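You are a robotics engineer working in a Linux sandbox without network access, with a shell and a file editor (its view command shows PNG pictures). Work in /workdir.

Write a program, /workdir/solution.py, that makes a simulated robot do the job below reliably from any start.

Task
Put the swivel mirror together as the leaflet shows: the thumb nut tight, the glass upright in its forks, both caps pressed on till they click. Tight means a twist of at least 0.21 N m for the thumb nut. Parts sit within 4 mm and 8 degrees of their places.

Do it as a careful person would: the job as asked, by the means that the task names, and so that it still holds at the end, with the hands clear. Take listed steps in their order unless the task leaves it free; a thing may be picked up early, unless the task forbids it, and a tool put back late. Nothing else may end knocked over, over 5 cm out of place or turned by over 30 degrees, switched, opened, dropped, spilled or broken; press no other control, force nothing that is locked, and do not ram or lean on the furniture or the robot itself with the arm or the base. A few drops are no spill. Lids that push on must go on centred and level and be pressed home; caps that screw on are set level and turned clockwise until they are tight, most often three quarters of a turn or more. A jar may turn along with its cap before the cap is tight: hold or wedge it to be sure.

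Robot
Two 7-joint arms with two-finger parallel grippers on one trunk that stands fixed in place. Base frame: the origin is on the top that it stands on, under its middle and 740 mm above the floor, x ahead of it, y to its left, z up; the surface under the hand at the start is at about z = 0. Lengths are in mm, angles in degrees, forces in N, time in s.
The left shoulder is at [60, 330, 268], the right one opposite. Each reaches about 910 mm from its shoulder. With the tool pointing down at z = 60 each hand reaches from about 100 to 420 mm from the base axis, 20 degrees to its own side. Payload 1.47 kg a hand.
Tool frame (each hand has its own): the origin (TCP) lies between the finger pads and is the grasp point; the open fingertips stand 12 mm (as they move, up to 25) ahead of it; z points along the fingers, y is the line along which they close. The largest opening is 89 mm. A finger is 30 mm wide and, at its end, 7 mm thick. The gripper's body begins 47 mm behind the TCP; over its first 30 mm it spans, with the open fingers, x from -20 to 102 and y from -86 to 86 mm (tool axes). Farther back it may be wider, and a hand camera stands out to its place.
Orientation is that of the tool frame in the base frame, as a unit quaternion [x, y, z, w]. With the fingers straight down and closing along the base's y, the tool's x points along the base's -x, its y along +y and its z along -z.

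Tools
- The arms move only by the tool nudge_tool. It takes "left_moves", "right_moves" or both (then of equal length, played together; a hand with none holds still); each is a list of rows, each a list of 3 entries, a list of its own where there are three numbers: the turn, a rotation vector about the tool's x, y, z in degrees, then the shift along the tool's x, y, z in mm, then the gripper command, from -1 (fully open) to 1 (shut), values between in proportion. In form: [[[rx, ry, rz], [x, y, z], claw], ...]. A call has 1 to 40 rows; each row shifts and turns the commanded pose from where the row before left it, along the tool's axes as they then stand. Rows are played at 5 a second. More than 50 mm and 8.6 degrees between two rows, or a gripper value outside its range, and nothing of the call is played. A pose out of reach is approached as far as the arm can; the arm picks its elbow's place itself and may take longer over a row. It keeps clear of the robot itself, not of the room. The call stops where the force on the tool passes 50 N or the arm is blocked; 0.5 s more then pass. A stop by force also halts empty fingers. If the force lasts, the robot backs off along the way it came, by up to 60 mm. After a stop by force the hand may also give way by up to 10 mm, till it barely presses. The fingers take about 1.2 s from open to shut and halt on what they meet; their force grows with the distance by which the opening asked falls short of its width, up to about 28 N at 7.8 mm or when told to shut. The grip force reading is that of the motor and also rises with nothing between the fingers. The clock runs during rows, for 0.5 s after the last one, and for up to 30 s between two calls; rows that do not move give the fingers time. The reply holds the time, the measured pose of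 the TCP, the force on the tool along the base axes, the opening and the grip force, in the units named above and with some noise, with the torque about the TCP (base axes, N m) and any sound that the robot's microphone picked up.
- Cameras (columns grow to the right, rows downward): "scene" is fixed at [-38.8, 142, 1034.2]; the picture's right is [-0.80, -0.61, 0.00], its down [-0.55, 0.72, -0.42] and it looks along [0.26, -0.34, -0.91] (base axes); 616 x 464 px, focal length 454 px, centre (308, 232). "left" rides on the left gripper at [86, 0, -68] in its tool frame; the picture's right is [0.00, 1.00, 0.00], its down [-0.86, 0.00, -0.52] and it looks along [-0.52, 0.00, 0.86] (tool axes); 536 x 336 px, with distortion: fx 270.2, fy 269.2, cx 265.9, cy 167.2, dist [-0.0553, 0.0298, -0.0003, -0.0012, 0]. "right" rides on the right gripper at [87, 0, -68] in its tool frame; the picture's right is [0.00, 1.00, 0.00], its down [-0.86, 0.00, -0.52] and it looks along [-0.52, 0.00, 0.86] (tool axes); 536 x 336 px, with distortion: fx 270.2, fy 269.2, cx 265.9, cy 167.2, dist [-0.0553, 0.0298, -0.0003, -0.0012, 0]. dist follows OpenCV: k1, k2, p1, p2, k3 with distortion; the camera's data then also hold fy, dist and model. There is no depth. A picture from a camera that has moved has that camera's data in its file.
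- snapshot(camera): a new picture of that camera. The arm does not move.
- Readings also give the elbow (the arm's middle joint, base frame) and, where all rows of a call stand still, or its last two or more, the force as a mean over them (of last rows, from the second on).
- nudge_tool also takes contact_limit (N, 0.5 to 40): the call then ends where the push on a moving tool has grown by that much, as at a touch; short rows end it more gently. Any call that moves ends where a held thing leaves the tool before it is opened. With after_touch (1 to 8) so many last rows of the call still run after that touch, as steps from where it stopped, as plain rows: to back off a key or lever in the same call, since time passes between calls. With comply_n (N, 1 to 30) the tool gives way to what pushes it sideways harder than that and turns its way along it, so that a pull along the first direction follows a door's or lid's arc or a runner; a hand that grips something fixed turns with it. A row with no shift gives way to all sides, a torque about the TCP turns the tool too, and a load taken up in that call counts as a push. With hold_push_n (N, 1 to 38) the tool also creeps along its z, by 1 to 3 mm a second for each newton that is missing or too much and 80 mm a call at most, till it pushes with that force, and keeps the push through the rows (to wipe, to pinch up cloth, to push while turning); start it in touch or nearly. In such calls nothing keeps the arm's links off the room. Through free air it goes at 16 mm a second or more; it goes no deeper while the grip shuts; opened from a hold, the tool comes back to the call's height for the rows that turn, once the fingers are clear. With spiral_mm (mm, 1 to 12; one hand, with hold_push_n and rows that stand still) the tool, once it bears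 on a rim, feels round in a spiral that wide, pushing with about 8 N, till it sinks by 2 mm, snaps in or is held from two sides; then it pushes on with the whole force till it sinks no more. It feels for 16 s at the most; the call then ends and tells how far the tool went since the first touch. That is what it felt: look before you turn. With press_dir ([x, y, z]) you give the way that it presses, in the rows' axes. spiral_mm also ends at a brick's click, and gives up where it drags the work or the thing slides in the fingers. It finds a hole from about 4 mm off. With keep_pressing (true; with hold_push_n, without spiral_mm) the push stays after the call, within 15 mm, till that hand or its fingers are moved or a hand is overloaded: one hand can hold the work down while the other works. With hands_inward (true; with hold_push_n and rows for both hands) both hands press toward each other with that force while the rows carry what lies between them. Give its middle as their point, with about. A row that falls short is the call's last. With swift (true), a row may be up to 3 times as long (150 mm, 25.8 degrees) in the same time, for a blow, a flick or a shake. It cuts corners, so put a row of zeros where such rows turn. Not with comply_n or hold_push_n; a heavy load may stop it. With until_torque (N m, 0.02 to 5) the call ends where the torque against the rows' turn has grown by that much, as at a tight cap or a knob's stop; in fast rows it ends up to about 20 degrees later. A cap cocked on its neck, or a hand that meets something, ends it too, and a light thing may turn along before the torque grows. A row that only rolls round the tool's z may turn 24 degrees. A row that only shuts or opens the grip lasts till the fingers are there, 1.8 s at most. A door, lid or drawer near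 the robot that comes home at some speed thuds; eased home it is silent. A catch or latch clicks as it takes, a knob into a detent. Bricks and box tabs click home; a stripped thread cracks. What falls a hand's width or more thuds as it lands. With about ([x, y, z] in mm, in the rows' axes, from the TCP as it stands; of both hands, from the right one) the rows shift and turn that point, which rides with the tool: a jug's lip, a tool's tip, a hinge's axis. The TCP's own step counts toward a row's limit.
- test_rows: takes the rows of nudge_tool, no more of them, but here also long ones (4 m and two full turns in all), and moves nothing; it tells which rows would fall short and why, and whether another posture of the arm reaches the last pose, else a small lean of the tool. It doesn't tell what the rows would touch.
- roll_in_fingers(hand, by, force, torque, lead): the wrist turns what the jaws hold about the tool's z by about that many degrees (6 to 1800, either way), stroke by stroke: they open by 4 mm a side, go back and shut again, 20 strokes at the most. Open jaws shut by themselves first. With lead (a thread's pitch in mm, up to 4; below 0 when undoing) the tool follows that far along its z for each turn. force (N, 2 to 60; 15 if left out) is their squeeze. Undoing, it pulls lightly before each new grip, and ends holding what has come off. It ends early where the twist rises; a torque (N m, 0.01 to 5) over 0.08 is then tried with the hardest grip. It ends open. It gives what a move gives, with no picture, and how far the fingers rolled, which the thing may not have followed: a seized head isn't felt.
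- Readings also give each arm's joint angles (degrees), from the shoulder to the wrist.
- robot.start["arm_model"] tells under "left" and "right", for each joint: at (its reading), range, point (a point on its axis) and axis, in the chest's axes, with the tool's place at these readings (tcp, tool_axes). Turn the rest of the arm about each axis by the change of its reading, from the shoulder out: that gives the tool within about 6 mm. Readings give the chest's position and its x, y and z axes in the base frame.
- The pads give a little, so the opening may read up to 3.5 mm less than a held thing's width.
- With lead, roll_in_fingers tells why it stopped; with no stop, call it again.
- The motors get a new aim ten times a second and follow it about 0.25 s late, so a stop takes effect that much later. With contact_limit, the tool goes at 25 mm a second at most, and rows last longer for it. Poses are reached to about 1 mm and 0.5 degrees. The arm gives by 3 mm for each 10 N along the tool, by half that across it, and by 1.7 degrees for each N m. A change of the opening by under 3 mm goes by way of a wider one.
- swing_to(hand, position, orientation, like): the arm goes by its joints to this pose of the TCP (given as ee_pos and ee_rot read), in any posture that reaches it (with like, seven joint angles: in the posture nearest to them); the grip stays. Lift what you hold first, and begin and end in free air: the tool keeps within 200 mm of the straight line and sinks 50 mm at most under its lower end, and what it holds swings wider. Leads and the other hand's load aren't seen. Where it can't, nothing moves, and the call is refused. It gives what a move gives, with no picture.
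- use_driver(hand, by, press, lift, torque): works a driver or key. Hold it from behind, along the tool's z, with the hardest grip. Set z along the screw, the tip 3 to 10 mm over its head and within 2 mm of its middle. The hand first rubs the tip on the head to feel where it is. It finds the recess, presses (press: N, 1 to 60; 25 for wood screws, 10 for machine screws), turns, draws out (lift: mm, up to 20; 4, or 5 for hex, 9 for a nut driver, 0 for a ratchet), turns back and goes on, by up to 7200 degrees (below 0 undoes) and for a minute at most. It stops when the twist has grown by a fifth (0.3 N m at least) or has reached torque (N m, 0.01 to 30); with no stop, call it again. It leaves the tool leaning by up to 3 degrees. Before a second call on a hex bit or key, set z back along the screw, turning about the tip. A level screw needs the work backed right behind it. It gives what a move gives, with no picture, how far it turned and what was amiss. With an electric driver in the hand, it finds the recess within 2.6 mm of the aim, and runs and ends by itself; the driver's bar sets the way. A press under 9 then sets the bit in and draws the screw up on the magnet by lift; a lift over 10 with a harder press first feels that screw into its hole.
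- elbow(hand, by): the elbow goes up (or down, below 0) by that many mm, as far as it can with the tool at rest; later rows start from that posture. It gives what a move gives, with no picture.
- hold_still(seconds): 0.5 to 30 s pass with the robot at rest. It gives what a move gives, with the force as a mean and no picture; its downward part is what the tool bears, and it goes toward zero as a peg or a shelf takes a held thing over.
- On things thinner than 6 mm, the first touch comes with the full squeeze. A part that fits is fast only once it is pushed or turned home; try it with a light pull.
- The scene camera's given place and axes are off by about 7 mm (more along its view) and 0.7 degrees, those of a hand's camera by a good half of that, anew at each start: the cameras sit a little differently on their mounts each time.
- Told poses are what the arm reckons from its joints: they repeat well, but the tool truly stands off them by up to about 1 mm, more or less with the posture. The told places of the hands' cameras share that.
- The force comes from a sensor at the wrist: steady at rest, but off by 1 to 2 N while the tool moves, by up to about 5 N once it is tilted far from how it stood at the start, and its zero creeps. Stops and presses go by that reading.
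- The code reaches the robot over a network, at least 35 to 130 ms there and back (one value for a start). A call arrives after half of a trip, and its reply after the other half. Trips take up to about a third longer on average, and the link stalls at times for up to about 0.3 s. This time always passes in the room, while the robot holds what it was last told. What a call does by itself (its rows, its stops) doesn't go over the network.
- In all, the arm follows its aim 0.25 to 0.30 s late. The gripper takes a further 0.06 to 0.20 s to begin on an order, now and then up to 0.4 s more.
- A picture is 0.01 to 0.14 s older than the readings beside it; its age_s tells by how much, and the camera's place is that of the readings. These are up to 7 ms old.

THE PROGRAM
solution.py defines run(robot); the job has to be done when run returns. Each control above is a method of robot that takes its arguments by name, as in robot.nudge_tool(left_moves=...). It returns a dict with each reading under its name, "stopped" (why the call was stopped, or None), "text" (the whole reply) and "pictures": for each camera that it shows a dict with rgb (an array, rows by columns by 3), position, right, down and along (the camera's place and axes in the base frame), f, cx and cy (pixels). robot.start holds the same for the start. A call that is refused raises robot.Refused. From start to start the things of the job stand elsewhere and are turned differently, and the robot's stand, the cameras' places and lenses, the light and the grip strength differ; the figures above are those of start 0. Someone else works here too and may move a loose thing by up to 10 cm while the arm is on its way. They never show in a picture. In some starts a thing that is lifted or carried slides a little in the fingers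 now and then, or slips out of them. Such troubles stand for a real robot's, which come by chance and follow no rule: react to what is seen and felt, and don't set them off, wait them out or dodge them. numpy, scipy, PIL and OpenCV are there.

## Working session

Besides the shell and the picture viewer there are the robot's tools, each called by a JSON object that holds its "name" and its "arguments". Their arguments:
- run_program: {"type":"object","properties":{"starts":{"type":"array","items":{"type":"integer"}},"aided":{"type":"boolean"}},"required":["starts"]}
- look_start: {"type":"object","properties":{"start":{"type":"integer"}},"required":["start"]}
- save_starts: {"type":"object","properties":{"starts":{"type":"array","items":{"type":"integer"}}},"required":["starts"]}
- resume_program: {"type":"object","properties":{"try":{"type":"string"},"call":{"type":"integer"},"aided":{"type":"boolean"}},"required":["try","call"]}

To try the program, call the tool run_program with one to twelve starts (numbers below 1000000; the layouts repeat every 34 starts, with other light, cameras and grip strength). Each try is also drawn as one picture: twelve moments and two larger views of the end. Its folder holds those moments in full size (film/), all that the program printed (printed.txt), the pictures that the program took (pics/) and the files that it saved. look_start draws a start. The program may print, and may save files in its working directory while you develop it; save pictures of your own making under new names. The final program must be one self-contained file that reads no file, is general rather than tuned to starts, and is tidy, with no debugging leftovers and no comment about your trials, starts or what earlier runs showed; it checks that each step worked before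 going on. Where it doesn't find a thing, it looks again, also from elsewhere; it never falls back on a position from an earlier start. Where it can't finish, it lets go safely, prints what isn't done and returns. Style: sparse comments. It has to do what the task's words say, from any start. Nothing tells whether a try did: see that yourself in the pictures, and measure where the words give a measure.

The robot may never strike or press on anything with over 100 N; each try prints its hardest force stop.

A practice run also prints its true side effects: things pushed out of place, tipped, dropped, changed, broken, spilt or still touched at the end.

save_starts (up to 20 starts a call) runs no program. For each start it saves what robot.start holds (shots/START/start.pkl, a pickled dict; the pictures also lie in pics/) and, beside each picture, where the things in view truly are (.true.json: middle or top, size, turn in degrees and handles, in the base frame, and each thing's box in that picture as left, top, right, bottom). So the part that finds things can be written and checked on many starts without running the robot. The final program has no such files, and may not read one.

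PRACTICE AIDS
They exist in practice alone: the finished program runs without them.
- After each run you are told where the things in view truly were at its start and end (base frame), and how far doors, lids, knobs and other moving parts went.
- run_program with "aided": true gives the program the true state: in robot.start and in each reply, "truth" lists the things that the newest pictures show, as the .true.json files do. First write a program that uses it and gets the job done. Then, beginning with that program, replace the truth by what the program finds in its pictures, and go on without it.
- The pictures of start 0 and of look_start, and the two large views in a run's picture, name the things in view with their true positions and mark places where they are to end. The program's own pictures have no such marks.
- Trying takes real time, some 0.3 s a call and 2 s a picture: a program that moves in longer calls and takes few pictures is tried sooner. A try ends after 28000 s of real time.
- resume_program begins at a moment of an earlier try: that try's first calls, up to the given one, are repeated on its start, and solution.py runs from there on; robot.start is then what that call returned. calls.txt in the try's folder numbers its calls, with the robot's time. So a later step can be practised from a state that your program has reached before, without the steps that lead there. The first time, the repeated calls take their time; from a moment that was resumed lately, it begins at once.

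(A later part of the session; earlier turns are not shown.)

{"name": "run_program", "arguments": {"starts": [102,103,104,105,106,108,109,110,111,112,113,114], "aided": true}}

```text
start 102: the program ran to its end; ended at 348 s after 228 calls; force stops 0; side effects: none; picture: runs/015_start102/film.png
truly, at the start (base frame, mm): mirror foot middle [203.0, -139.0, 62.0], turned -161.0 degrees; trinket dish middle [308.0, 195.0, 9.0], turned 119.0 degrees; stem sleeve middle [77.0, -95.0, 30.0], turned 19.0 degrees; cross bar middle [378.0, -71.0, 8.0], turned -124.0 degrees; fork post middle [207.0, -341.0, 61.0], turned -97.0 degrees; fork post middle [199.0, -404.0, 61.0], turned -97.0 degrees; round mirror middle [347.0, -440.0, 64.0], turned -83.0 degrees; post cap middle [205.0, -263.0, 11.0], turned 102.0 degrees; post cap middle [415.0, -367.0, 11.0], turned -47.0 degrees; leaflet middle [604.0, -66.0, 133.0], turned -86.0 degrees; mirror holder middle [348.0, -440.0, 15.0], turned -83.0 degrees
truly, at the end (base frame, mm): mirror foot middle [200.0, -143.0, 62.0], turned -165.0 degrees; trinket dish middle [200.0, -143.0, 27.0], turned 46.0 degrees; stem sleeve middle [201.0, -143.0, 66.0], turned 115.0 degrees; cross bar middle [201.0, -143.0, 104.0], turned -124.0 degrees; fork post middle [207.0, -341.0, 61.0], turned -97.0 degrees; fork post middle [199.0, -404.0, 61.0], turned -97.0 degrees; round mirror middle [347.0, -440.0, 64.0], turned -83.0 degrees; thumb nut middle [190.0, 263.0, 8.0], turned 40.0 degrees; post cap middle [205.0, -263.0, 11.0], turned 102.0 degrees; post cap middle [415.0, -367.0, 11.0], turned -47.0 degrees
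swing_to was refused: it found no way there; nothing moved
the thumb nut didn't take the thread
swing_to was refused: it found no way there; nothing moved
swing_to was refused: it found no way there; nothing moved
swing_to was refused: it found no way there; nothing moved
swing_to was refused: it found no way there; nothing moved
Not done: fit the thumb nut; tighten the thumb nut; fit the post; fit the post; fit the glass; fit the cap; fit the cap; set the glass upright

start 103: the program ran to its end; ended at 894 s after 673 calls; force stops 0; side effects: none; picture: runs/015_start103/film.png
truly, at the start (base frame, mm): mirror foot middle [470.0, -102.0, 62.0], turned 56.0 degrees; trinket dish middle [255.0, -143.0, 9.0], turned 87.0 degrees; stem sleeve middle [145.0, -207.0, 30.0], turned 164.0 degrees; cross bar middle [293.0, 34.0, 8.0], turned 67.0 degrees; fork post middle [657.0, 30.0, 61.0], turned -31.0 degrees; fork post middle [712.0, -3.0, 61.0], turned -31.0 degrees; round mirror middle [612.0, 135.0, 64.0], turned 9.0 degrees; thumb nut middle [103.0, 43.0, 8.0], turned -14.0 degrees; post cap middle [870.0, -37.0, 11.0], turned 178.0 degrees; post cap middle [591.0, -170.0, 11.0], turned -58.0 degrees; leaflet middle [425.0, 320.0, 133.0], turned -5.0 degrees; mirror holder middle [613.0, 135.0, 15.0], turned 9.0 degrees; post holder middle [685.0, 13.0, 9.0], turned -31.0 degrees
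truly, at the end (base frame, mm): mirror foot middle [470.0, -102.0, 62.0], turned 56.0 degrees; trinket dish middle [470.0, -103.0, 27.0], turned 109.0 degrees; stem sleeve middle [470.0, -102.0, 66.0], turned 0.0 degrees; cross bar middle [470.0, -102.0, 104.0], turned 20.0 degrees; fork post middle [400.0, -127.0, 154.0], turned 20.0 degrees; fork post middle [540.0, -77.0, 154.0], turned 20.0 degrees; round mirror middle [470.0, -103.0, 194.0], turned 20.0 degrees; thumb nut middle [470.0, -102.0, 119.0], turned 4.0 degrees; post cap middle [451.0, 71.0, 11.0], turned -164.0 degrees; post cap middle [400.0, -127.0, 214.0], turned -101.0 degrees; mirror holder middle [613.0, 135.0, 15.0], turned 9.0 degrees; leaflet middle [425.0, 320.0, 133.0], turned -5.0 degrees; post holder middle [684.0, 14.0, 9.0], turned -31.0 degrees
the left arm was held up on its way: stopped (left hand): the arm was blocked; the commanded pose is now the measured one
the left arm was held up on its way: stopped (left hand): the arm was blocked (forearm on something outside); the commanded pose is now the measured one
the foot is not where it was
the foot is not where it was
the foot is not where it was
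the foot is not where it was
the foot is not where it was
the cap didn't click
the cap didn't click
Not done: fit the cap; set the glass upright

start 104: the program ran to its end; ended at 562 s after 373 calls; force stops 0; side effects: none; picture: runs/015_start104/film.png
truly, at the start (base frame, mm): mirror foot middle [451.0, 133.0, 62.0], turned 77.0 degrees; trinket dish middle [190.0, 198.0, 9.0], turned -153.0 degrees; stem sleeve middle [369.0, 339.0, 30.0], turned 60.0 degrees; cross bar middle [462.0, 365.0, 8.0], turned 90.0 degrees; fork post middle [260.0, 54.0, 61.0], turned -115.0 degrees; fork post middle [232.0, -3.0, 61.0], turned -115.0 degrees; round mirror middle [480.0, -65.0, 64.0], turned -62.0 degrees; thumb nut middle [318.0, 147.0, 8.0], turned 46.0 degrees; post cap middle [113.0, -171.0, 11.0], turned -48.0 degrees; post cap middle [297.0, -321.0, 11.0], turned 141.0 degrees; mirror holder middle [480.0, -66.0, 15.0], turned -62.0 degrees; post holder middle [246.0, 25.0, 9.0], turned -115.0 degrees; leaflet middle [655.0, 147.0, 133.0], turned -86.0 degrees; clipboard middle [630.0, -380.0, 9.0], turned -96.0 degrees
truly, at the end (base frame, mm): mirror foot middle [450.0, 133.0, 62.0], turned 77.0 degrees; trinket dish middle [450.0, 133.0, 27.0], turned 176.0 degrees; stem sleeve middle [450.0, 133.0, 66.0], turned 28.0 degrees; cross bar middle [450.0, 133.0, 104.0], turned -60.0 degrees; fork post middle [414.0, 197.0, 154.0], turned -60.0 degrees; fork post middle [487.0, 69.0, 154.0], turned -60.0 degrees; round mirror middle [451.0, 132.0, 194.0], turned -60.0 degrees; thumb nut middle [450.0, 133.0, 119.0], turned -160.0 degrees; post cap middle [487.0, 69.0, 214.0], turned 5.0 degrees; post cap middle [414.0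, 197.0, 214.0], turned 160.0 degrees; leaflet middle [655.0, 147.0, 133.0], turned -86.0 degrees; mirror holder middle [480.0, -65.0, 15.0], turned -62.0 degrees; post holder middle [246.0, 25.0, 9.0], turned -115.0 degrees
the dish is not where it was
The mirror is put together.

start 105: the program ran to its end; ended at 668 s after 409 calls; force stops 0; side effects: none; picture: runs/015_start105/film.png
truly, at the start (base frame, mm): mirror foot middle [421.0, -253.0, 62.0], turned 114.0 degrees; trinket dish middle [312.0, -3.0, 9.0], turned 87.0 degrees; stem sleeve middle [186.0, -16.0, 30.0], turned -100.0 degrees; cross bar middle [230.0, 251.0, 8.0], turned 105.0 degrees; fork post middle [198.0, -323.0, 61.0], turned -85.0 degrees; fork post middle [204.0, -387.0, 61.0], turned -85.0 degrees; round mirror middle [391.0, -470.0, 64.0], turned -89.0 degrees; thumb nut middle [458.0, 62.0, 8.0], turned 145.0 degrees; post cap middle [258.0, -252.0, 11.0], turned -132.0 degrees; post cap middle [301.0, -461.0, 11.0], turned -20.0 degrees; mirror holder middle [391.0, -470.0, 15.0], turned -89.0 degrees; post holder middle [201.0, -355.0, 9.0], turned -85.0 degrees; leaflet middle [674.0, -207.0, 133.0], turned -94.0 degrees
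truly, at the end (base frame, mm): mirror foot middle [427.0, -253.0, 62.0], turned 110.0 degrees; trinket dish middle [426.0, -253.0, 27.0], turned -162.0 degrees; stem sleeve middle [427.0, -253.0, 66.0], turned -161.0 degrees; cross bar middle [427.0, -253.0, 104.0], turned -24.0 degrees; fork post middle [495.0, -283.0, 154.0], turned 156.0 degrees; fork post middle [359.0, -224.0, 154.0], turned -24.0 degrees; round mirror middle [427.0, -253.0, 194.0], turned -24.0 degrees; thumb nut middle [427.0, -253.0, 119.0], turned -72.0 degrees; post cap middle [359.0, -224.0, 214.0], turned -42.0 degrees; post cap middle [495.0, -283.0, 214.0], turned -19.0 degrees; leaflet middle [674.0, -207.0, 133.0], turned -94.0 degrees; mirror holder middle [391.0, -470.0, 15.0], turned -89.0 degrees; post holder middle [201.0, -355.0, 9.0], turned -85.0 degrees
the dish is not where it was
the thumb nut slipped out of the right hand
the right arm was held up on its way: stopped (right hand): the held thing left the tool; the commanded pose is now the measured one
the post doesn't show in its place
The mirror is put together.

start 106: the program ran to its end; ended at 936 s after 583 calls; force stops 1, the hardest at 50 N; side effects: none; picture: runs/015_start106/film.png
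truly, at the start (base frame, mm): mirror foot middle [315.0, -275.0, 62.0], turned 43.0 degrees; trinket dish middle [207.0, -86.0, 9.0], turned -2.0 degrees; stem sleeve middle [192.0, -184.0, 30.0], turned 135.0 degrees; cross bar middle [281.0, 88.0, 8.0], turned 129.0 degrees; fork post middle [179.0, -338.0, 61.0], turned -91.0 degrees; fork post middle [179.0, -402.0, 61.0], turned -91.0 degrees; round mirror middle [380.0, -492.0, 64.0], turned -90.0 degrees; thumb nut middle [9.0, 94.0, 8.0], turned -60.0 degrees; post cap middle [211.0, -519.0, 11.0], turned -11.0 degrees; post cap middle [97.0, -437.0, 11.0], turned 158.0 degrees; leaflet middle [553.0, -337.0, 133.0], turned -100.0 degrees
truly, at the end (base frame, mm): mirror foot middle [316.0, -275.0, 62.0], turned 33.0 degrees; trinket dish middle [317.0, -275.0, 27.0], turned -2.0 degrees; stem sleeve middle [317.0, -275.0, 66.0], turned 147.0 degrees; cross bar middle [317.0, -275.0, 104.0], turned 169.0 degrees; fork post middle [244.0, -261.0, 154.0], turned -11.0 degrees; fork post middle [390.0, -289.0, 154.0], turned 168.0 degrees; round mirror middle [317.0, -275.0, 194.0], turned -11.0 degrees; thumb nut middle [316.0, -275.0, 119.0], turned 48.0 degrees; post cap middle [390.0, -289.0, 214.0], turned 31.0 degrees; post cap middle [244.0, -261.0, 214.0], turned -133.0 degrees; leaflet middle [553.0, -337.0, 133.0], turned -100.0 degrees; post holder middle [179.0, -370.0, 9.0], turned -91.0 degrees; mirror holder middle [379.0, -492.0, 15.0], turned -90.0 degrees
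swing_to was refused: it found no way there; nothing moved
swing_to was refused: it found no way there; nothing moved
the left arm was held up on its way: stopped (left hand): the force on the tool passed its limit at 50 N (the readings are from after the stop); the commanded pose is now the measured one
the foot is not where it was
the foot is not where it was
the foot is not where it was
the foot is not where it was
the glass doesn't stay upright
the glass doesn't stay upright
The mirror is put together.

start 108: the program ran to its end; ended at 570 s after 366 calls; force stops 0; side effects: none; picture: runs/015_start108/film.png
truly, at the start (base frame, mm): mirror foot middle [342.0, -298.0, 62.0], turned 87.0 degrees; trinket dish middle [283.0, -58.0, 9.0], turned -21.0 degrees; stem sleeve middle [397.0, 231.0, 30.0], turned -106.0 degrees; cross bar middle [271.0, 116.0, 8.0], turned -157.0 degrees; fork post middle [155.0, -281.0, 61.0], turned -84.0 degrees; fork post middle [161.0, -345.0, 61.0], turned -84.0 degrees; round mirror middle [366.0, -481.0, 64.0], turned -71.0 degrees; thumb nut middle [415.0, -42.0, 8.0], turned 175.0 degrees; post cap middle [409.0, -593.0, 11.0], turned -177.0 degrees; post cap middle [255.0, -480.0, 11.0], turned 109.0 degrees; leaflet middle [665.0, -193.0, 133.0], turned -88.0 degrees; mirror holder middle [367.0, -481.0, 15.0], turned -71.0 degrees
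truly, at the end (base frame, mm): mirror foot middle [340.0, -297.0, 62.0], turned 88.0 degrees; trinket dish middle [339.0, -297.0, 27.0], turned -19.0 degrees; stem sleeve middle [340.0, -297.0, 66.0], turned -163.0 degrees; cross bar middle [340.0, -297.0, 104.0], turned -160.0 degrees; fork post middle [270.0, -322.0, 154.0], turned -160.0 degrees; fork post middle [410.0, -272.0, 154.0], turned 20.0 degrees; round mirror middle [339.0, -297.0, 194.0], turned 20.0 degrees; thumb nut middle [340.0, -297.0, 119.0], turned -67.0 degrees; post cap middle [409.0, -593.0, 11.0], turned -177.0 degrees; post cap middle [256.0, -480.0, 11.0], turned 105.0 degrees; mirror holder middle [366.0, -481.0, 15.0], turned -71.0 degrees; post holder middle [158.0, -313.0, 9.0], turned -84.0 degrees
swing_to was refused: it found no way there; nothing moved
swing_to was refused: it found no way there; nothing moved
swing_to was refused: it found no way there; nothing moved
swing_to was refused: it found no way there; nothing moved
the foot is not where it was
the foot is not where it was
the foot is not where it was
the foot is not where it was
the foot is not where it was
the foot is not where it was
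Not done: fit the cap; fit the cap; set the glass upright

start 109: the program ran to its end; ended at 119 s after 73 calls; force stops 0; side effects: none; picture: runs/015_start109/film.png
truly, at the start (base frame, mm): mirror foot middle [450.0, 21.0, 62.0], turned -92.0 degrees; trinket dish middle [495.0, -167.0, 9.0], turned 123.0 degrees; stem sleeve middle [260.0, -21.0, 30.0], turned 55.0 degrees; cross bar middle [234.0, 101.0, 8.0], turned -27.0 degrees; fork post middle [633.0, -106.0, 61.0], turned 15.0 degrees; fork post middle [694.0, -90.0, 61.0], turned 15.0 degrees; round mirror middle [824.0, 19.0, 64.0], turned 10.0 degrees; thumb nut middle [301.0, -137.0, 8.0], turned -84.0 degrees; post cap middle [568.0, -5.0, 11.0], turned -169.0 degrees; post cap middle [677.0, 22.0, 11.0], turned 34.0 degrees; leaflet middle [587.0, 311.0, 133.0], turned 1.0 degrees; post holder middle [664.0, -98.0, 9.0], turned 15.0 degrees
truly, at the end (base frame, mm): mirror foot middle [450.0, 21.0, 62.0], turned -92.0 degrees; trinket dish middle [495.0, -167.0, 9.0], turned 123.0 degrees; stem sleeve middle [260.0, -21.0, 30.0], turned 55.0 degrees; cross bar middle [234.0, 101.0, 8.0], turned -27.0 degrees; fork post middle [633.0, -106.0, 61.0], turned 15.0 degrees; fork post middle [694.0, -90.0, 61.0], turned 15.0 degrees; round mirror middle [824.0, 19.0, 64.0], turned 10.0 degrees; thumb nut middle [301.0, -137.0, 8.0], turned -84.0 degrees; post cap middle [568.0, -5.0, 11.0], turned -169.0 degrees; post cap middle [677.0, 22.0, 11.0], turned 34.0 degrees; post holder middle [664.0, -98.0, 9.0], turned 15.0 degrees; leaflet middle [587.0, 311.0, 133.0], turned 1.0 degrees
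the left arm was held up on its way: stopped (left hand): the arm was blocked; the commanded pose is now the measured one
the dish can't be brought to its place
the dish can't be brought to its place
the dish can't be brought to its place
the dish can't be brought to its place
the dish can't be brought to its place
the dish can't be brought to its place
Not done: fit the dish; fit the sleeve; fit the cross bar; fit the thumb nut; tighten the thumb nut; fit the post; fit the post; fit the glass; fit the cap; fit the cap; set the glass upright

start 110: the program ran to its end; ended at 412 s after 294 calls; force stops 0; side effects: none; picture: runs/015_start110/film.png
truly, at the start (base frame, mm): mirror foot middle [192.0, -99.0, 62.0], turned 71.0 degrees; trinket dish middle [391.0, -46.0, 9.0], turned -131.0 degrees; stem sleeve middle [345.0, 192.0, 30.0], turned 128.0 degrees; cross bar middle [178.0, 148.0, 8.0], turned -51.0 degrees; fork post middle [288.0, -313.0, 61.0], turned -88.0 degrees; fork post middle [290.0, -377.0, 61.0], turned -88.0 degrees; round mirror middle [439.0, -340.0, 64.0], turned -82.0 degrees; thumb nut middle [417.0, 305.0, 8.0], turned 118.0 degrees; post cap middle [377.0, -409.0, 11.0], turned -154.0 degrees; post cap middle [216.0, -417.0, 11.0], turned -115.0 degrees; leaflet middle [621.0, -80.0, 133.0], turned -95.0 degrees; mirror holder middle [439.0, -340.0, 15.0], turned -82.0 degrees; post holder middle [289.0, -345.0, 9.0], turned -88.0 degrees; clipboard middle [630.0, -580.0, 9.0], turned -96.0 degrees
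truly, at the end (base frame, mm): mirror foot middle [191.0, -98.0, 62.0], turned 71.0 degrees; trinket dish middle [191.0, -98.0, 27.0], turned -164.0 degrees; stem sleeve middle [191.0, -98.0, 66.0], turned 80.0 degrees; cross bar middle [191.0, -99.0, 104.0], turned -80.0 degrees; fork post middle [288.0, -313.0, 61.0], turned -88.0 degrees; fork post middle [290.0, -377.0, 61.0], turned -88.0 degrees; round mirror middle [439.0, -340.0, 64.0], turned -82.0 degrees; thumb nut middle [219.0, -88.0, 30.0], turned -180.0 degrees; post cap middle [377.0, -409.0, 11.0], turned -154.0 degrees; post cap middle [216.0, -417.0, 11.0], turned -115.0 degrees; mirror holder middle [439.0, -340.0, 15.0], turned -82.0 degrees; post holder middle [289.0, -345.0, 9.0], turned -88.0 degrees; leaflet middle [621.0, -80.0, 133.0], turned -95.0 degrees
the thumb nut slipped out of the left hand
the thumb nut touched something above its place
the thumb nut didn't take the thread
the thumb nut didn't take the thread
the thumb nut didn't take the thread
the thumb nut slipped out of the left hand
Not done: fit the thumb nut; tighten the thumb nut; fit the post; fit the post; fit the glass; fit the cap; fit the cap; set the glass upright

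start 111: the program ran to its end; ended at 625 s after 417 calls; force stops 0; side effects: none; picture: runs/015_start111/film.png
truly, at the start (base frame, mm): mirror foot middle [254.0, 254.0, 62.0], turned 37.0 degrees; trinket dish middle [186.0, 600.0, 9.0], turned 4.0 degrees; stem sleeve middle [431.0, 367.0, 30.0], turned 149.0 degrees; cross bar middle [342.0, 520.0, 8.0], turned 87.0 degrees; fork post middle [298.0, 72.0, 61.0], turned -96.0 degrees; fork post middle [292.0, 8.0, 61.0], turned -96.0 degrees; round mirror middle [455.0, -53.0, 64.0], turned -64.0 degrees; thumb nut middle [183.0, 466.0, 8.0], turned -50.0 degrees; post cap middle [312.0, -273.0, 11.0], turned -66.0 degrees; post cap middle [374.0, 18.0, 11.0], turned -7.0 degrees; mirror holder middle [456.0, -53.0, 15.0], turned -64.0 degrees; post holder middle [295.0, 40.0, 9.0], turned -96.0 degrees; leaflet middle [657.0, 114.0, 133.0], turned -90.0 degrees; clipboard middle [630.0, -280.0, 9.0], turned -96.0 degrees
truly, at the end (base frame, mm): mirror foot middle [255.0, 255.0, 62.0], turned 36.0 degrees; trinket dish middle [254.0, 256.0, 27.0], turned -36.0 degrees; stem sleeve middle [255.0, 255.0, 66.0], turned -9.0 degrees; cross bar middle [255.0, 255.0, 104.0], turned -61.0 degrees; fork post middle [219.0, 320.0, 154.0], turned -61.0 degrees; round mirror middle [255.0, 255.0, 194.0], turned -61.0 degrees; post cap middle [375.0, 17.0, 11.0], turned -7.0 degrees; post holder middle [295.0, 40.0, 9.0], turned -96.0 degrees; mirror holder middle [455.0, -53.0, 15.0], turned -64.0 degrees; leaflet middle [657.0, 114.0, 133.0], turned -90.0 degrees; clipboard middle [630.0, -280.0, 9.0], turned -96.0 degrees
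the cap is not where it was
the foot is not where it was
the foot is not where it was
the foot is not where it was
the foot is not where it was
the foot is not where it was
the foot is not where it was
Not done: fit the cap; set the glass upright

start 112: the program ran to its end; ended at 107 s after 79 calls; force stops 0; side effects: none; picture: runs/015_start112/film.png
truly, at the start (base frame, mm): mirror foot middle [517.0, 41.0, 62.0], turned -2.0 degrees; trinket dish middle [306.0, -57.0, 9.0], turned -179.0 degrees; stem sleeve middle [322.0, 110.0, 30.0], turned 95.0 degrees; cross bar middle [145.0, 90.0, 8.0], turned -12.0 degrees; fork post middle [599.0, -190.0, 61.0], turned -24.0 degrees; fork post middle [658.0, -216.0, 61.0], turned -24.0 degrees; round mirror middle [769.0, 34.0, 64.0], turned 3.0 degrees; thumb nut middle [193.0, -58.0, 8.0], turned 149.0 degrees; post cap middle [497.0, -78.0, 11.0], turned -133.0 degrees; post cap middle [616.0, 14.0, 11.0], turned -54.0 degrees; post holder middle [628.0, -203.0, 9.0], turned -24.0 degrees; leaflet middle [506.0, 326.0, 133.0], turned -11.0 degrees
truly, at the end (base frame, mm): mirror foot middle [517.0, 41.0, 62.0], turned -2.0 degrees; trinket dish middle [309.0, -57.0, 9.0], turned -173.0 degrees; stem sleeve middle [322.0, 110.0, 30.0], turned 95.0 degrees; cross bar middle [145.0, 90.0, 8.0], turned -12.0 degrees; fork post middle [599.0, -190.0, 61.0], turned -24.0 degrees; fork post middle [658.0, -216.0, 61.0], turned -24.0 degrees; round mirror middle [769.0, 34.0, 64.0], turned 3.0 degrees; thumb nut middle [193.0, -58.0, 8.0], turned 149.0 degrees; post cap middle [497.0, -78.0, 11.0], turned -133.0 degrees; post cap middle [616.0, 14.0, 11.0], turned -54.0 degrees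; post holder middle [628.0, -203.0, 9.0], turned -24.0 degrees; leaflet middle [506.0, 326.0, 133.0], turned -11.0 degrees
the dish slipped out of the left hand
swing_to was refused: it found no way there; nothing moved
swing_to was refused: it found no way there; nothing moved
swing_to was refused: it found no way there; nothing moved
swing_to was refused: it found no way there; nothing moved
swing_to was refused: it found no way there; nothing moved
Not done: fit the dish; fit the sleeve; fit the cross bar; fit the thumb nut; tighten the thumb nut; fit the post; fit the post; fit the glass; fit the cap; fit the cap; set the glass upright

start 113: the program ran to its end; ended at 743 s after 472 calls; force stops 0; side effects: none; picture: runs/015_start113/film.png
truly, at the start (base frame, mm): mirror foot middle [337.0, -2.0, 62.0], turned -135.0 degrees; trinket dish middle [232.0, -270.0, 9.0], turned 166.0 degrees; stem sleeve middle [339.0, -192.0, 30.0], turned -19.0 degrees; cross bar middle [173.0, 185.0, 8.0], turned 148.0 degrees; fork post middle [421.0, -393.0, 61.0], turned -36.0 degrees; fork post middle [473.0, -430.0, 61.0], turned -36.0 degrees; round mirror middle [537.0, -251.0, 64.0], turned -74.0 degrees; thumb nut middle [72.0, 87.0, 8.0], turned -177.0 degrees; post cap middle [629.0, -194.0, 11.0], turned -116.0 degrees; post cap middle [534.0, -487.0, 11.0], turned -118.0 degrees; leaflet middle [605.0, 60.0, 133.0], turned -46.0 degrees; post holder middle [447.0, -412.0, 9.0], turned -36.0 degrees; mirror holder middle [537.0, -252.0, 15.0], turned -74.0 degrees
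truly, at the end (base frame, mm): mirror foot middle [336.0, -2.0, 62.0], turned -135.0 degrees; trinket dish middle [336.0, -2.0, 27.0], turned 83.0 degrees; stem sleeve middle [336.0, -2.0, 66.0], turned 1.0 degrees; cross bar middle [336.0, -2.0, 104.0], turned 59.0 degrees; fork post middle [298.0, -65.0, 154.0], turned 59.0 degrees; fork post middle [375.0, 62.0, 154.0], turned 59.0 degrees; round mirror middle [336.0, -2.0, 194.0], turned 59.0 degrees; thumb nut middle [336.0, -2.0, 119.0], turned -10.0 degrees; post cap middle [375.0, 62.0, 214.0], turned -67.0 degrees; post cap middle [298.0, -65.0, 214.0], turned -41.0 degrees; leaflet middle [605.0, 60.0, 133.0], turned -46.0 degrees
the left arm was held up on its way: None
the glass doesn't show in its place
the foot is not where it was
the glass doesn't stay upright
the glass doesn't stay upright
The mirror is put together.

start 114: the program ran to its end; ended at 293 s after 205 calls; force stops 0; side effects: none; picture: runs/015_start114/film.png
truly, at the start (base frame, mm): mirror foot middle [305.0, -276.0, 62.0], turned -143.0 degrees; trinket dish middle [93.0, 153.0, 9.0], turned 38.0 degrees; stem sleeve middle [381.0, -99.0, 30.0], turned 48.0 degrees; cross bar middle [267.0, 43.0, 8.0], turned -141.0 degrees; fork post middle [443.0, -369.0, 61.0], turned -35.0 degrees; fork post middle [495.0, -405.0, 61.0], turned -35.0 degrees; round mirror middle [605.0, -331.0, 64.0], turned -60.0 degrees; post cap middle [450.0, -192.0, 11.0], turned 68.0 degrees; post cap middle [664.0, -496.0, 11.0], turned -76.0 degrees; leaflet middle [651.0, 33.0, 133.0], turned -43.0 degrees; post holder middle [469.0, -387.0, 9.0], turned -35.0 degrees; mirror holder middle [605.0, -331.0, 15.0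], turned -60.0 degrees
truly, at the end (base frame, mm): mirror foot middle [305.0, -276.0, 62.0], turned -143.0 degrees; trinket dish middle [305.0, -276.0, 27.0], turned 161.0 degrees; stem sleeve middle [305.0, -276.0, 66.0], turned 23.0 degrees; cross bar middle [305.0, -276.0, 104.0], turned 180.0 degrees; fork post middle [443.0, -369.0, 61.0], turned -35.0 degrees; fork post middle [495.0, -405.0, 61.0], turned -35.0 degrees; round mirror middle [605.0, -331.0, 64.0], turned -60.0 degrees; thumb nut middle [143.0, -223.0, 8.0], turned 68.0 degrees; post cap middle [450.0, -192.0, 11.0], turned 68.0 degrees; post cap middle [664.0, -496.0, 11.0], turned -76.0 degrees; post holder middle [469.0, -387.0, 9.0], turned -35.0 degrees
the left arm was held up on its way: None
swing_to was refused: it found no way there; nothing moved
swing_to was refused: it found no way there; nothing moved
swing_to was refused: it found no way there; nothing moved
the thumb nut touched something above its place
swing_to was refused: it found no way there; nothing moved
swing_to was refused: it found no way there; nothing moved
swing_to was refused: it found no way there; nothing moved
swing_to was refused: it found no way there; nothing moved
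swing_to was refused: it found no way there; nothing moved
Not done: fit the thumb nut; tighten the thumb nut; fit the post; fit the post; fit the glass; fit the cap; fit the cap; set the glass upright
```

```bash
cd /workdir; ls; ls src dev runs | head -120; wc -l src/*
```

```text
__pycache__
dev
pics
runs
shots
solution.py
src
start0
view
dev:
aid1.py
aid2.py
aid3.py
aid4.py
ba.py
base0.py
build.sh
col.py
ed.py
fing.py
lay.py
lib.py
logm.py
mont.py
mounts.pkl
names.py
off.py
ov.py
proxy.py
rep.py
starts.py
starts.txt
t1.py
t10.py
t11.py
t12.py
t2.py
t3.py
t4.py
t5.py
t6.py
t7.py
t8.py
t9.py
tr.sh

runs:
003_start23
004_start19
005_start23
006_start10
006_start16
006_start32
006_start6
007_start0
007_start1
007_start11
007_start15
007_start20
007_start25
007_start27
007_start28
007_start31
007_start33
007_start4
007_start9
008_start18
008_start23
008_start24
008_start26
009_start23
010_start23
011_start23
012_start23
013_start23
014_start102
014_start103
014_start104
014_start105
014_start106
014_start107
015_start102
015_start103
015_start104
015_start105
015_start106
015_start108
015_start109
015_start110
015_start111
015_start112
015_start113
015_start114

src:
a_geom.py
b_arm.py
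c_move.py
d_parts.py
e_view.py
f_table.py
g_plan.py
h_eyes.py
i_job.py
  143 src/a_geom.py
  117 src/b_arm.py
  325 src/c_move.py
   99 src/d_parts.py
  194 src/e_view.py
  182 src/f_table.py
  162 src/g_plan.py
  199 src/h_eyes.py
  284 src/i_job.py
 1705 total
```

```bash
cd /workdir; cat src/a_geom.py src/b_arm.py
```

```text
"""Assembles the swivel mirror: dish, sleeve, cross bar, thumb nut, posts, glass, caps."""
import math
import re
from contextlib import contextmanager, suppress
from dataclasses import dataclass
from functools import cached_property, partial
from itertools import product

import cv2
import numpy as np
from scipy.sparse.csgraph import dijkstra
from scipy.spatial.transform import Rotation

HANDS = ("left", "right")
X, Y, Z = np.eye(3)


class Trouble(Exception):
    """A step did not work; it may be tried again."""


class NoWay(Trouble):
    """An arm can't get to where it is wanted."""


# ---------------------------------------------------------------- geometry

def norm(v):
    return np.linalg.norm(v, axis=-1)


def unit(v):
    return v / np.maximum(norm(v), 1e-9)[..., None]


def turn(vector):
    return Rotation.from_rotvec(vector, degrees=True).as_matrix()


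def turn_of(matrix):
    return Rotation.from_matrix(matrix).as_rotvec(degrees=True)


def frame(place=(0, 0, 0), axes=np.eye(3)):
    pose = np.eye(4)
    pose[:3, :3], pose[:3, 3] = axes, place
    return pose


def spin(vector):
    return frame(axes=turn(vector))


def inv(pose):
    return np.linalg.inv(pose)


def carry(pose, points):
    return np.asarray(points, float) @ pose[:3, :3].T + pose[:3, 3]


def raised(pose, by):
    return frame(Z * by) @ pose


def heading(v):
    return math.degrees(math.atan2(v[1], v[0]))


def lean(v):
    """Angle between a unit vector and the vertical."""
    return math.degrees(math.acos(np.clip(v[2], -1, 1)))


def wrap(angle, period=360.0):
    return (angle + period / 2) % period - period / 2


@dataclass(eq=False)
class Solid:
    """A box, or a body of revolution about its own z."""
    pose: np.ndarray
    half: tuple
    is_round: bool
    corners: np.ndarray

    def at(self, pose):
        return Solid(pose @ self.pose, self.half, self.is_round, carry(pose, self.corners))

    def distance(self, points):
        p = np.abs((points - self.pose[:3, 3]) @ self.pose[:3, :3])
        if self.is_round:
            gaps = [np.hypot(p[..., 0], p[..., 1]) - self.half[0], p[..., 2] - self.half[2]]
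        else:
            gaps = [p[..., i] - self.half[i] for i in range(3)]
        return np.sqrt(sum(np.maximum(g, 0) ** 2 for g in gaps)) + np.minimum(np.maximum.reduce(gaps), 0)

    def hides(self, points, eye):
        """Which of the lines from the points to the eye pass through it."""
        start = (points - self.pose[:3, 3]) @ self.pose[:3, :3]
        way = (eye - points) @ self.pose[:3, :3] + 1e-9
        half = np.array(self.half) - 0.2
        middle, span = -start / way, half / np.abs(way)
        if self.is_round:
            square = (way[:, :2] ** 2).sum(1, keepdims=True)
            middle[:, :2] = -(start * way)[:, :2].sum(1, keepdims=True) / square
            inside = half[0] ** 2 - ((start + middle * way)[:, :2] ** 2).sum(1, keepdims=True)
            span[:, :2] = np.sqrt(np.maximum(inside, 0) / square)
        return np.maximum((middle - span).max(1), 0) < np.minimum((middle + span).min(1), 1)


def box(length, width, z0, z1, x=0.0, y=0.0):
    middle, half = (x, y, (z0 + z1) / 2), (length / 2, width / 2, (z1 - z0) / 2)
    return Solid(frame(middle), half, False, middle + np.array(list(product((-1, 1), repeat=3))) * half)


def lathe(*profile):
    """A convex body of revolution from (radius, height) pairs."""
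    radii, heights = np.array(profile, float).T
    angles = np.linspace(0, 2 * math.pi, 48, endpoint=False)
    corners = np.vstack([np.c_[r * np.cos(angles), r * np.sin(angles), np.full(48, z)] for r, z in profile])
    return Solid(frame(Z * (heights.min() + heights.max()) / 2), (radii.max(), radii.max(), np.ptp(heights) / 2),
                 True, corners)


def drum(radius, z0, z1, x=0.0, y=0.0):
    return lathe((radius, z0), (radius, z1)).at(frame((x, y, 0)))


def clearance(centres, radii, solids):
    """Least gap between the balls (..., n, 3) and the solids."""
    gap = np.full(centres.shape[:-2], 999.0)
    for solid in solids:
        gap = np.minimum(gap, (solid.distance(centres) - radii).min(-1))
    return gap


def ball_gap(centres, radii, others, other_radii):
    square = ((centres ** 2).sum(-1)[..., :, None] + (others ** 2).sum(-1)[..., None, :]
              - 2 * centres @ np.swapaxes(others, -1, -2))
    return (np.sqrt(np.maximum(square, 0)) - radii[:, None] - other_radii).min((-1, -2))


# ---------------------------------------------------------------- the robot's shape

FULL_OPENING = 89.0
MAST = [drum(48, 0, 100), box(170, 54, 85, 118, x=-28),
        drum(22, 0, 900).at(frame((-8, 0, 110), turn(Y * -14)))]


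def tip_reach(opening):
    """How far the fingertips stand ahead of the TCP."""
    return float(np.interp(opening, (0, 20, 44, 66, 89), (23.6, 24.0, 22.5, 18.5, 11.0)))


def hand_balls(opening):
    """The gripper with its camera as balls (x, y, z, radius) in the tool frame."""
    tip, pad = tip_reach(opening), opening / 2
    balls = []
    for side in (-1, 1):
        for x in (-11.5, 0, 11.5):
            balls += [(x, side * (pad + 3.5), tip - back, 3.8) for back in (3.3, 12, 22)]
        for x in (-8, 8):
            balls += [(x, side * (pad + 8), tip - back, 8) for back in (24, 38, 52)]
        balls += [(0, side * (pad + 24), tip - 68, 20), (0, side * (pad / 2 + 38), -75, 24),
                  (0, side * 15, -68, 21), (0, side * 22, -108, 37)]
    balls += [(0, 0, -145, 44), (94, 0, -80, 23), (72, 0, -106, 9), (55, 0, -120, 9), (-48, 0, -103, 30)]
    return np.array(balls, float)


class Chain:
    """Kinematics of one arm; postures are in degrees and come in batches."""

    def __init__(self, model, chest):
        self.zero = np.array(model["at"], float)
        self.low, self.high = np.array(model["range"], float).T
        self.points = carry(chest, model["point"])
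        self.axes = unit(np.array(model["axis"], float) @ chest[:3, :3].T)
        axes = Rotation.from_matrix(np.array(model["tool_axes"], float).T).as_matrix()
        self.tool = chest @ frame(model["tcp"], axes)
        self.shoulder = self.points[0]
        self.sense = np.sign(self.axes[0, 2])
        self.cross = np.cross(np.eye(3), self.axes[:, None, :])

    def forward(self, postures):
        angles = np.radians(np.atleast_2d(postures) - self.zero)
        sin, cos = np.sin(angles)[..., None, None], np.cos(angles)[..., None, None]
        steps = np.eye(3) + sin * self.cross + (1 - cos) * (self.cross @ self.cross)
        rot, shift = np.tile(np.eye(3), (len(angles), 1, 1)), np.zeros((len(angles), 3))
        points, axes = [], []
        for i in range(7):
            points.append(rot @ self.points[i] + shift)
            axes.append(rot @ self.axes[i])
            rot = rot @ steps[:, i]
            shift = points[-1] - rot @ self.points[i]
        tools = np.tile(np.eye(4), (len(angles), 1, 1))
        tools[:, :3, :3], tools[:, :3, 3] = rot, shift
        return tools @ self.tool, np.stack(points, 1), np.stack(axes, 1)

    def solve(self, goals, seeds, rounds=25, margin=3.0):
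        """Postures near the seeds that reach the goals, and which of them do."""
        q = np.array(np.atleast_2d(seeds), float)
        goals = np.broadcast_to(goals, (len(q), 4, 4))
        todo = np.arange(len(q))
        for _ in range(rounds):
            tools, points, axes = self.forward(q[todo])
            twist = Rotation.from_matrix(goals[todo, :3, :3] @ tools[:, :3, :3].transpose(0, 2, 1)).as_rotvec()
            error = np.hstack([(goals[todo, :3, 3] - tools[:, :3, 3]) / 300, twist])
            jac = np.concatenate([np.cross(axes, tools[:, None, :3, 3] - points) / 300, axes], 2)
            short = norm(error) > 4e-4
            todo, jac, error = todo[short], jac[short], error[short]
            if not len(todo):
                break
            damping = (1e-5 + 0.03 * norm(error) ** 2)[:, None, None] * np.eye(6)
            step = np.degrees(jac @ np.linalg.solve(jac.transpose(0, 2, 1) @ jac + damping, error[..., None]))[..., 0]
            q[todo] += step * np.minimum(1, 35 / np.abs(step).max(1, keepdims=True))
            q[:, :6] = np.clip(q[:, :6], self.low[:6] + margin, self.high[:6] - margin)
        q[:, 6] = wrap(q[:, 6])
        reached = (q[:, 6] > self.low[6] + margin) & (q[:, 6] < self.high[6] - margin)
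        reached[todo] = False
        return q, reached

    def elbow_up(self, goals):
        """Seed postures with the arm in the upright plane through the wrist."""
        way = goals[:, :3, 3] - 247 * goals[:, :3, 2] - self.shoulder
        bend = np.clip(np.hypot(way[:, 0], way[:, 1]) / 700, 0.3, 1)
        q = np.zeros((len(goals), 7))
        q[:, 0] = self.sense * np.degrees(np.arctan2(way[:, 1], way[:, 0]))
        q[:, 1], q[:, 3] = 130 * bend - 75, 215 - 150 * bend
        q[:, 5] = 180 - q[:, 1] - q[:, 3]
        tools, _, axes = self.forward(q)
        have, want = tools[:, :3, 1], goals[:, :3, 1]
        q[:, 6] = np.degrees(np.arctan2((np.cross(have, want) * axes[:, 6]).sum(1), (have * want).sum(1)))
        return q

    def link_balls(self, postures):
        """Tool poses, and the arm's links as balls from the shoulder out."""
        tools, p, a = self.forward(postures)
        a = self.sense * a
        shoulder, elbow, wrist, flange = p[:, 1], p[:, 3], p[:, 4], p[:, 6]
        upper, fore, ahead = unit(p[:, 2] - shoulder), a[:, 4], tools[:, :3, 2]
        balls = [(shoulder, 56), (shoulder + 72 * a[:, 1], 52),
                 (shoulder + 72 * a[:, 1] + 60 * upper, 48), (shoulder + 55 * a[:, 1] + 115 * upper, 50),
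                 (shoulder + 125 * upper, 52), (shoulder + 190 * upper, 50), (shoulder + 245 * upper, 50),
                 (elbow, 56), (elbow - 55 * a[:, 3], 50), (wrist - 300 * fore - 50 * a[:, 3], 50),
                 (wrist - 255 * fore, 50), (wrist - 200 * fore, 46), (wrist - 145 * fore, 46),
                 (wrist - 90 * fore + 35 * a[:, 5], 42), (wrist - 10 * fore + 50 * a[:, 5], 42),
                 (wrist, 50), (flange - 105 * ahead, 50), (flange - 50 * ahead, 44)]
        return tools, np.stack([b[0] for b in balls], 1), np.array([b[1] for b in balls], float)

    def shoulder_sweep(self):
        x, y, z = self.shoulder
        return drum(140, z - 60, z + 180, x, y)

    def column(self):
        x, y, z = self.shoulder
        return [drum(64, 0, 12, x, y), drum(48, 0, z, x, y), drum(60, z - 50, z + 56, x, y),
                box(50, 50, 15, 60, x - 65, y)]
```

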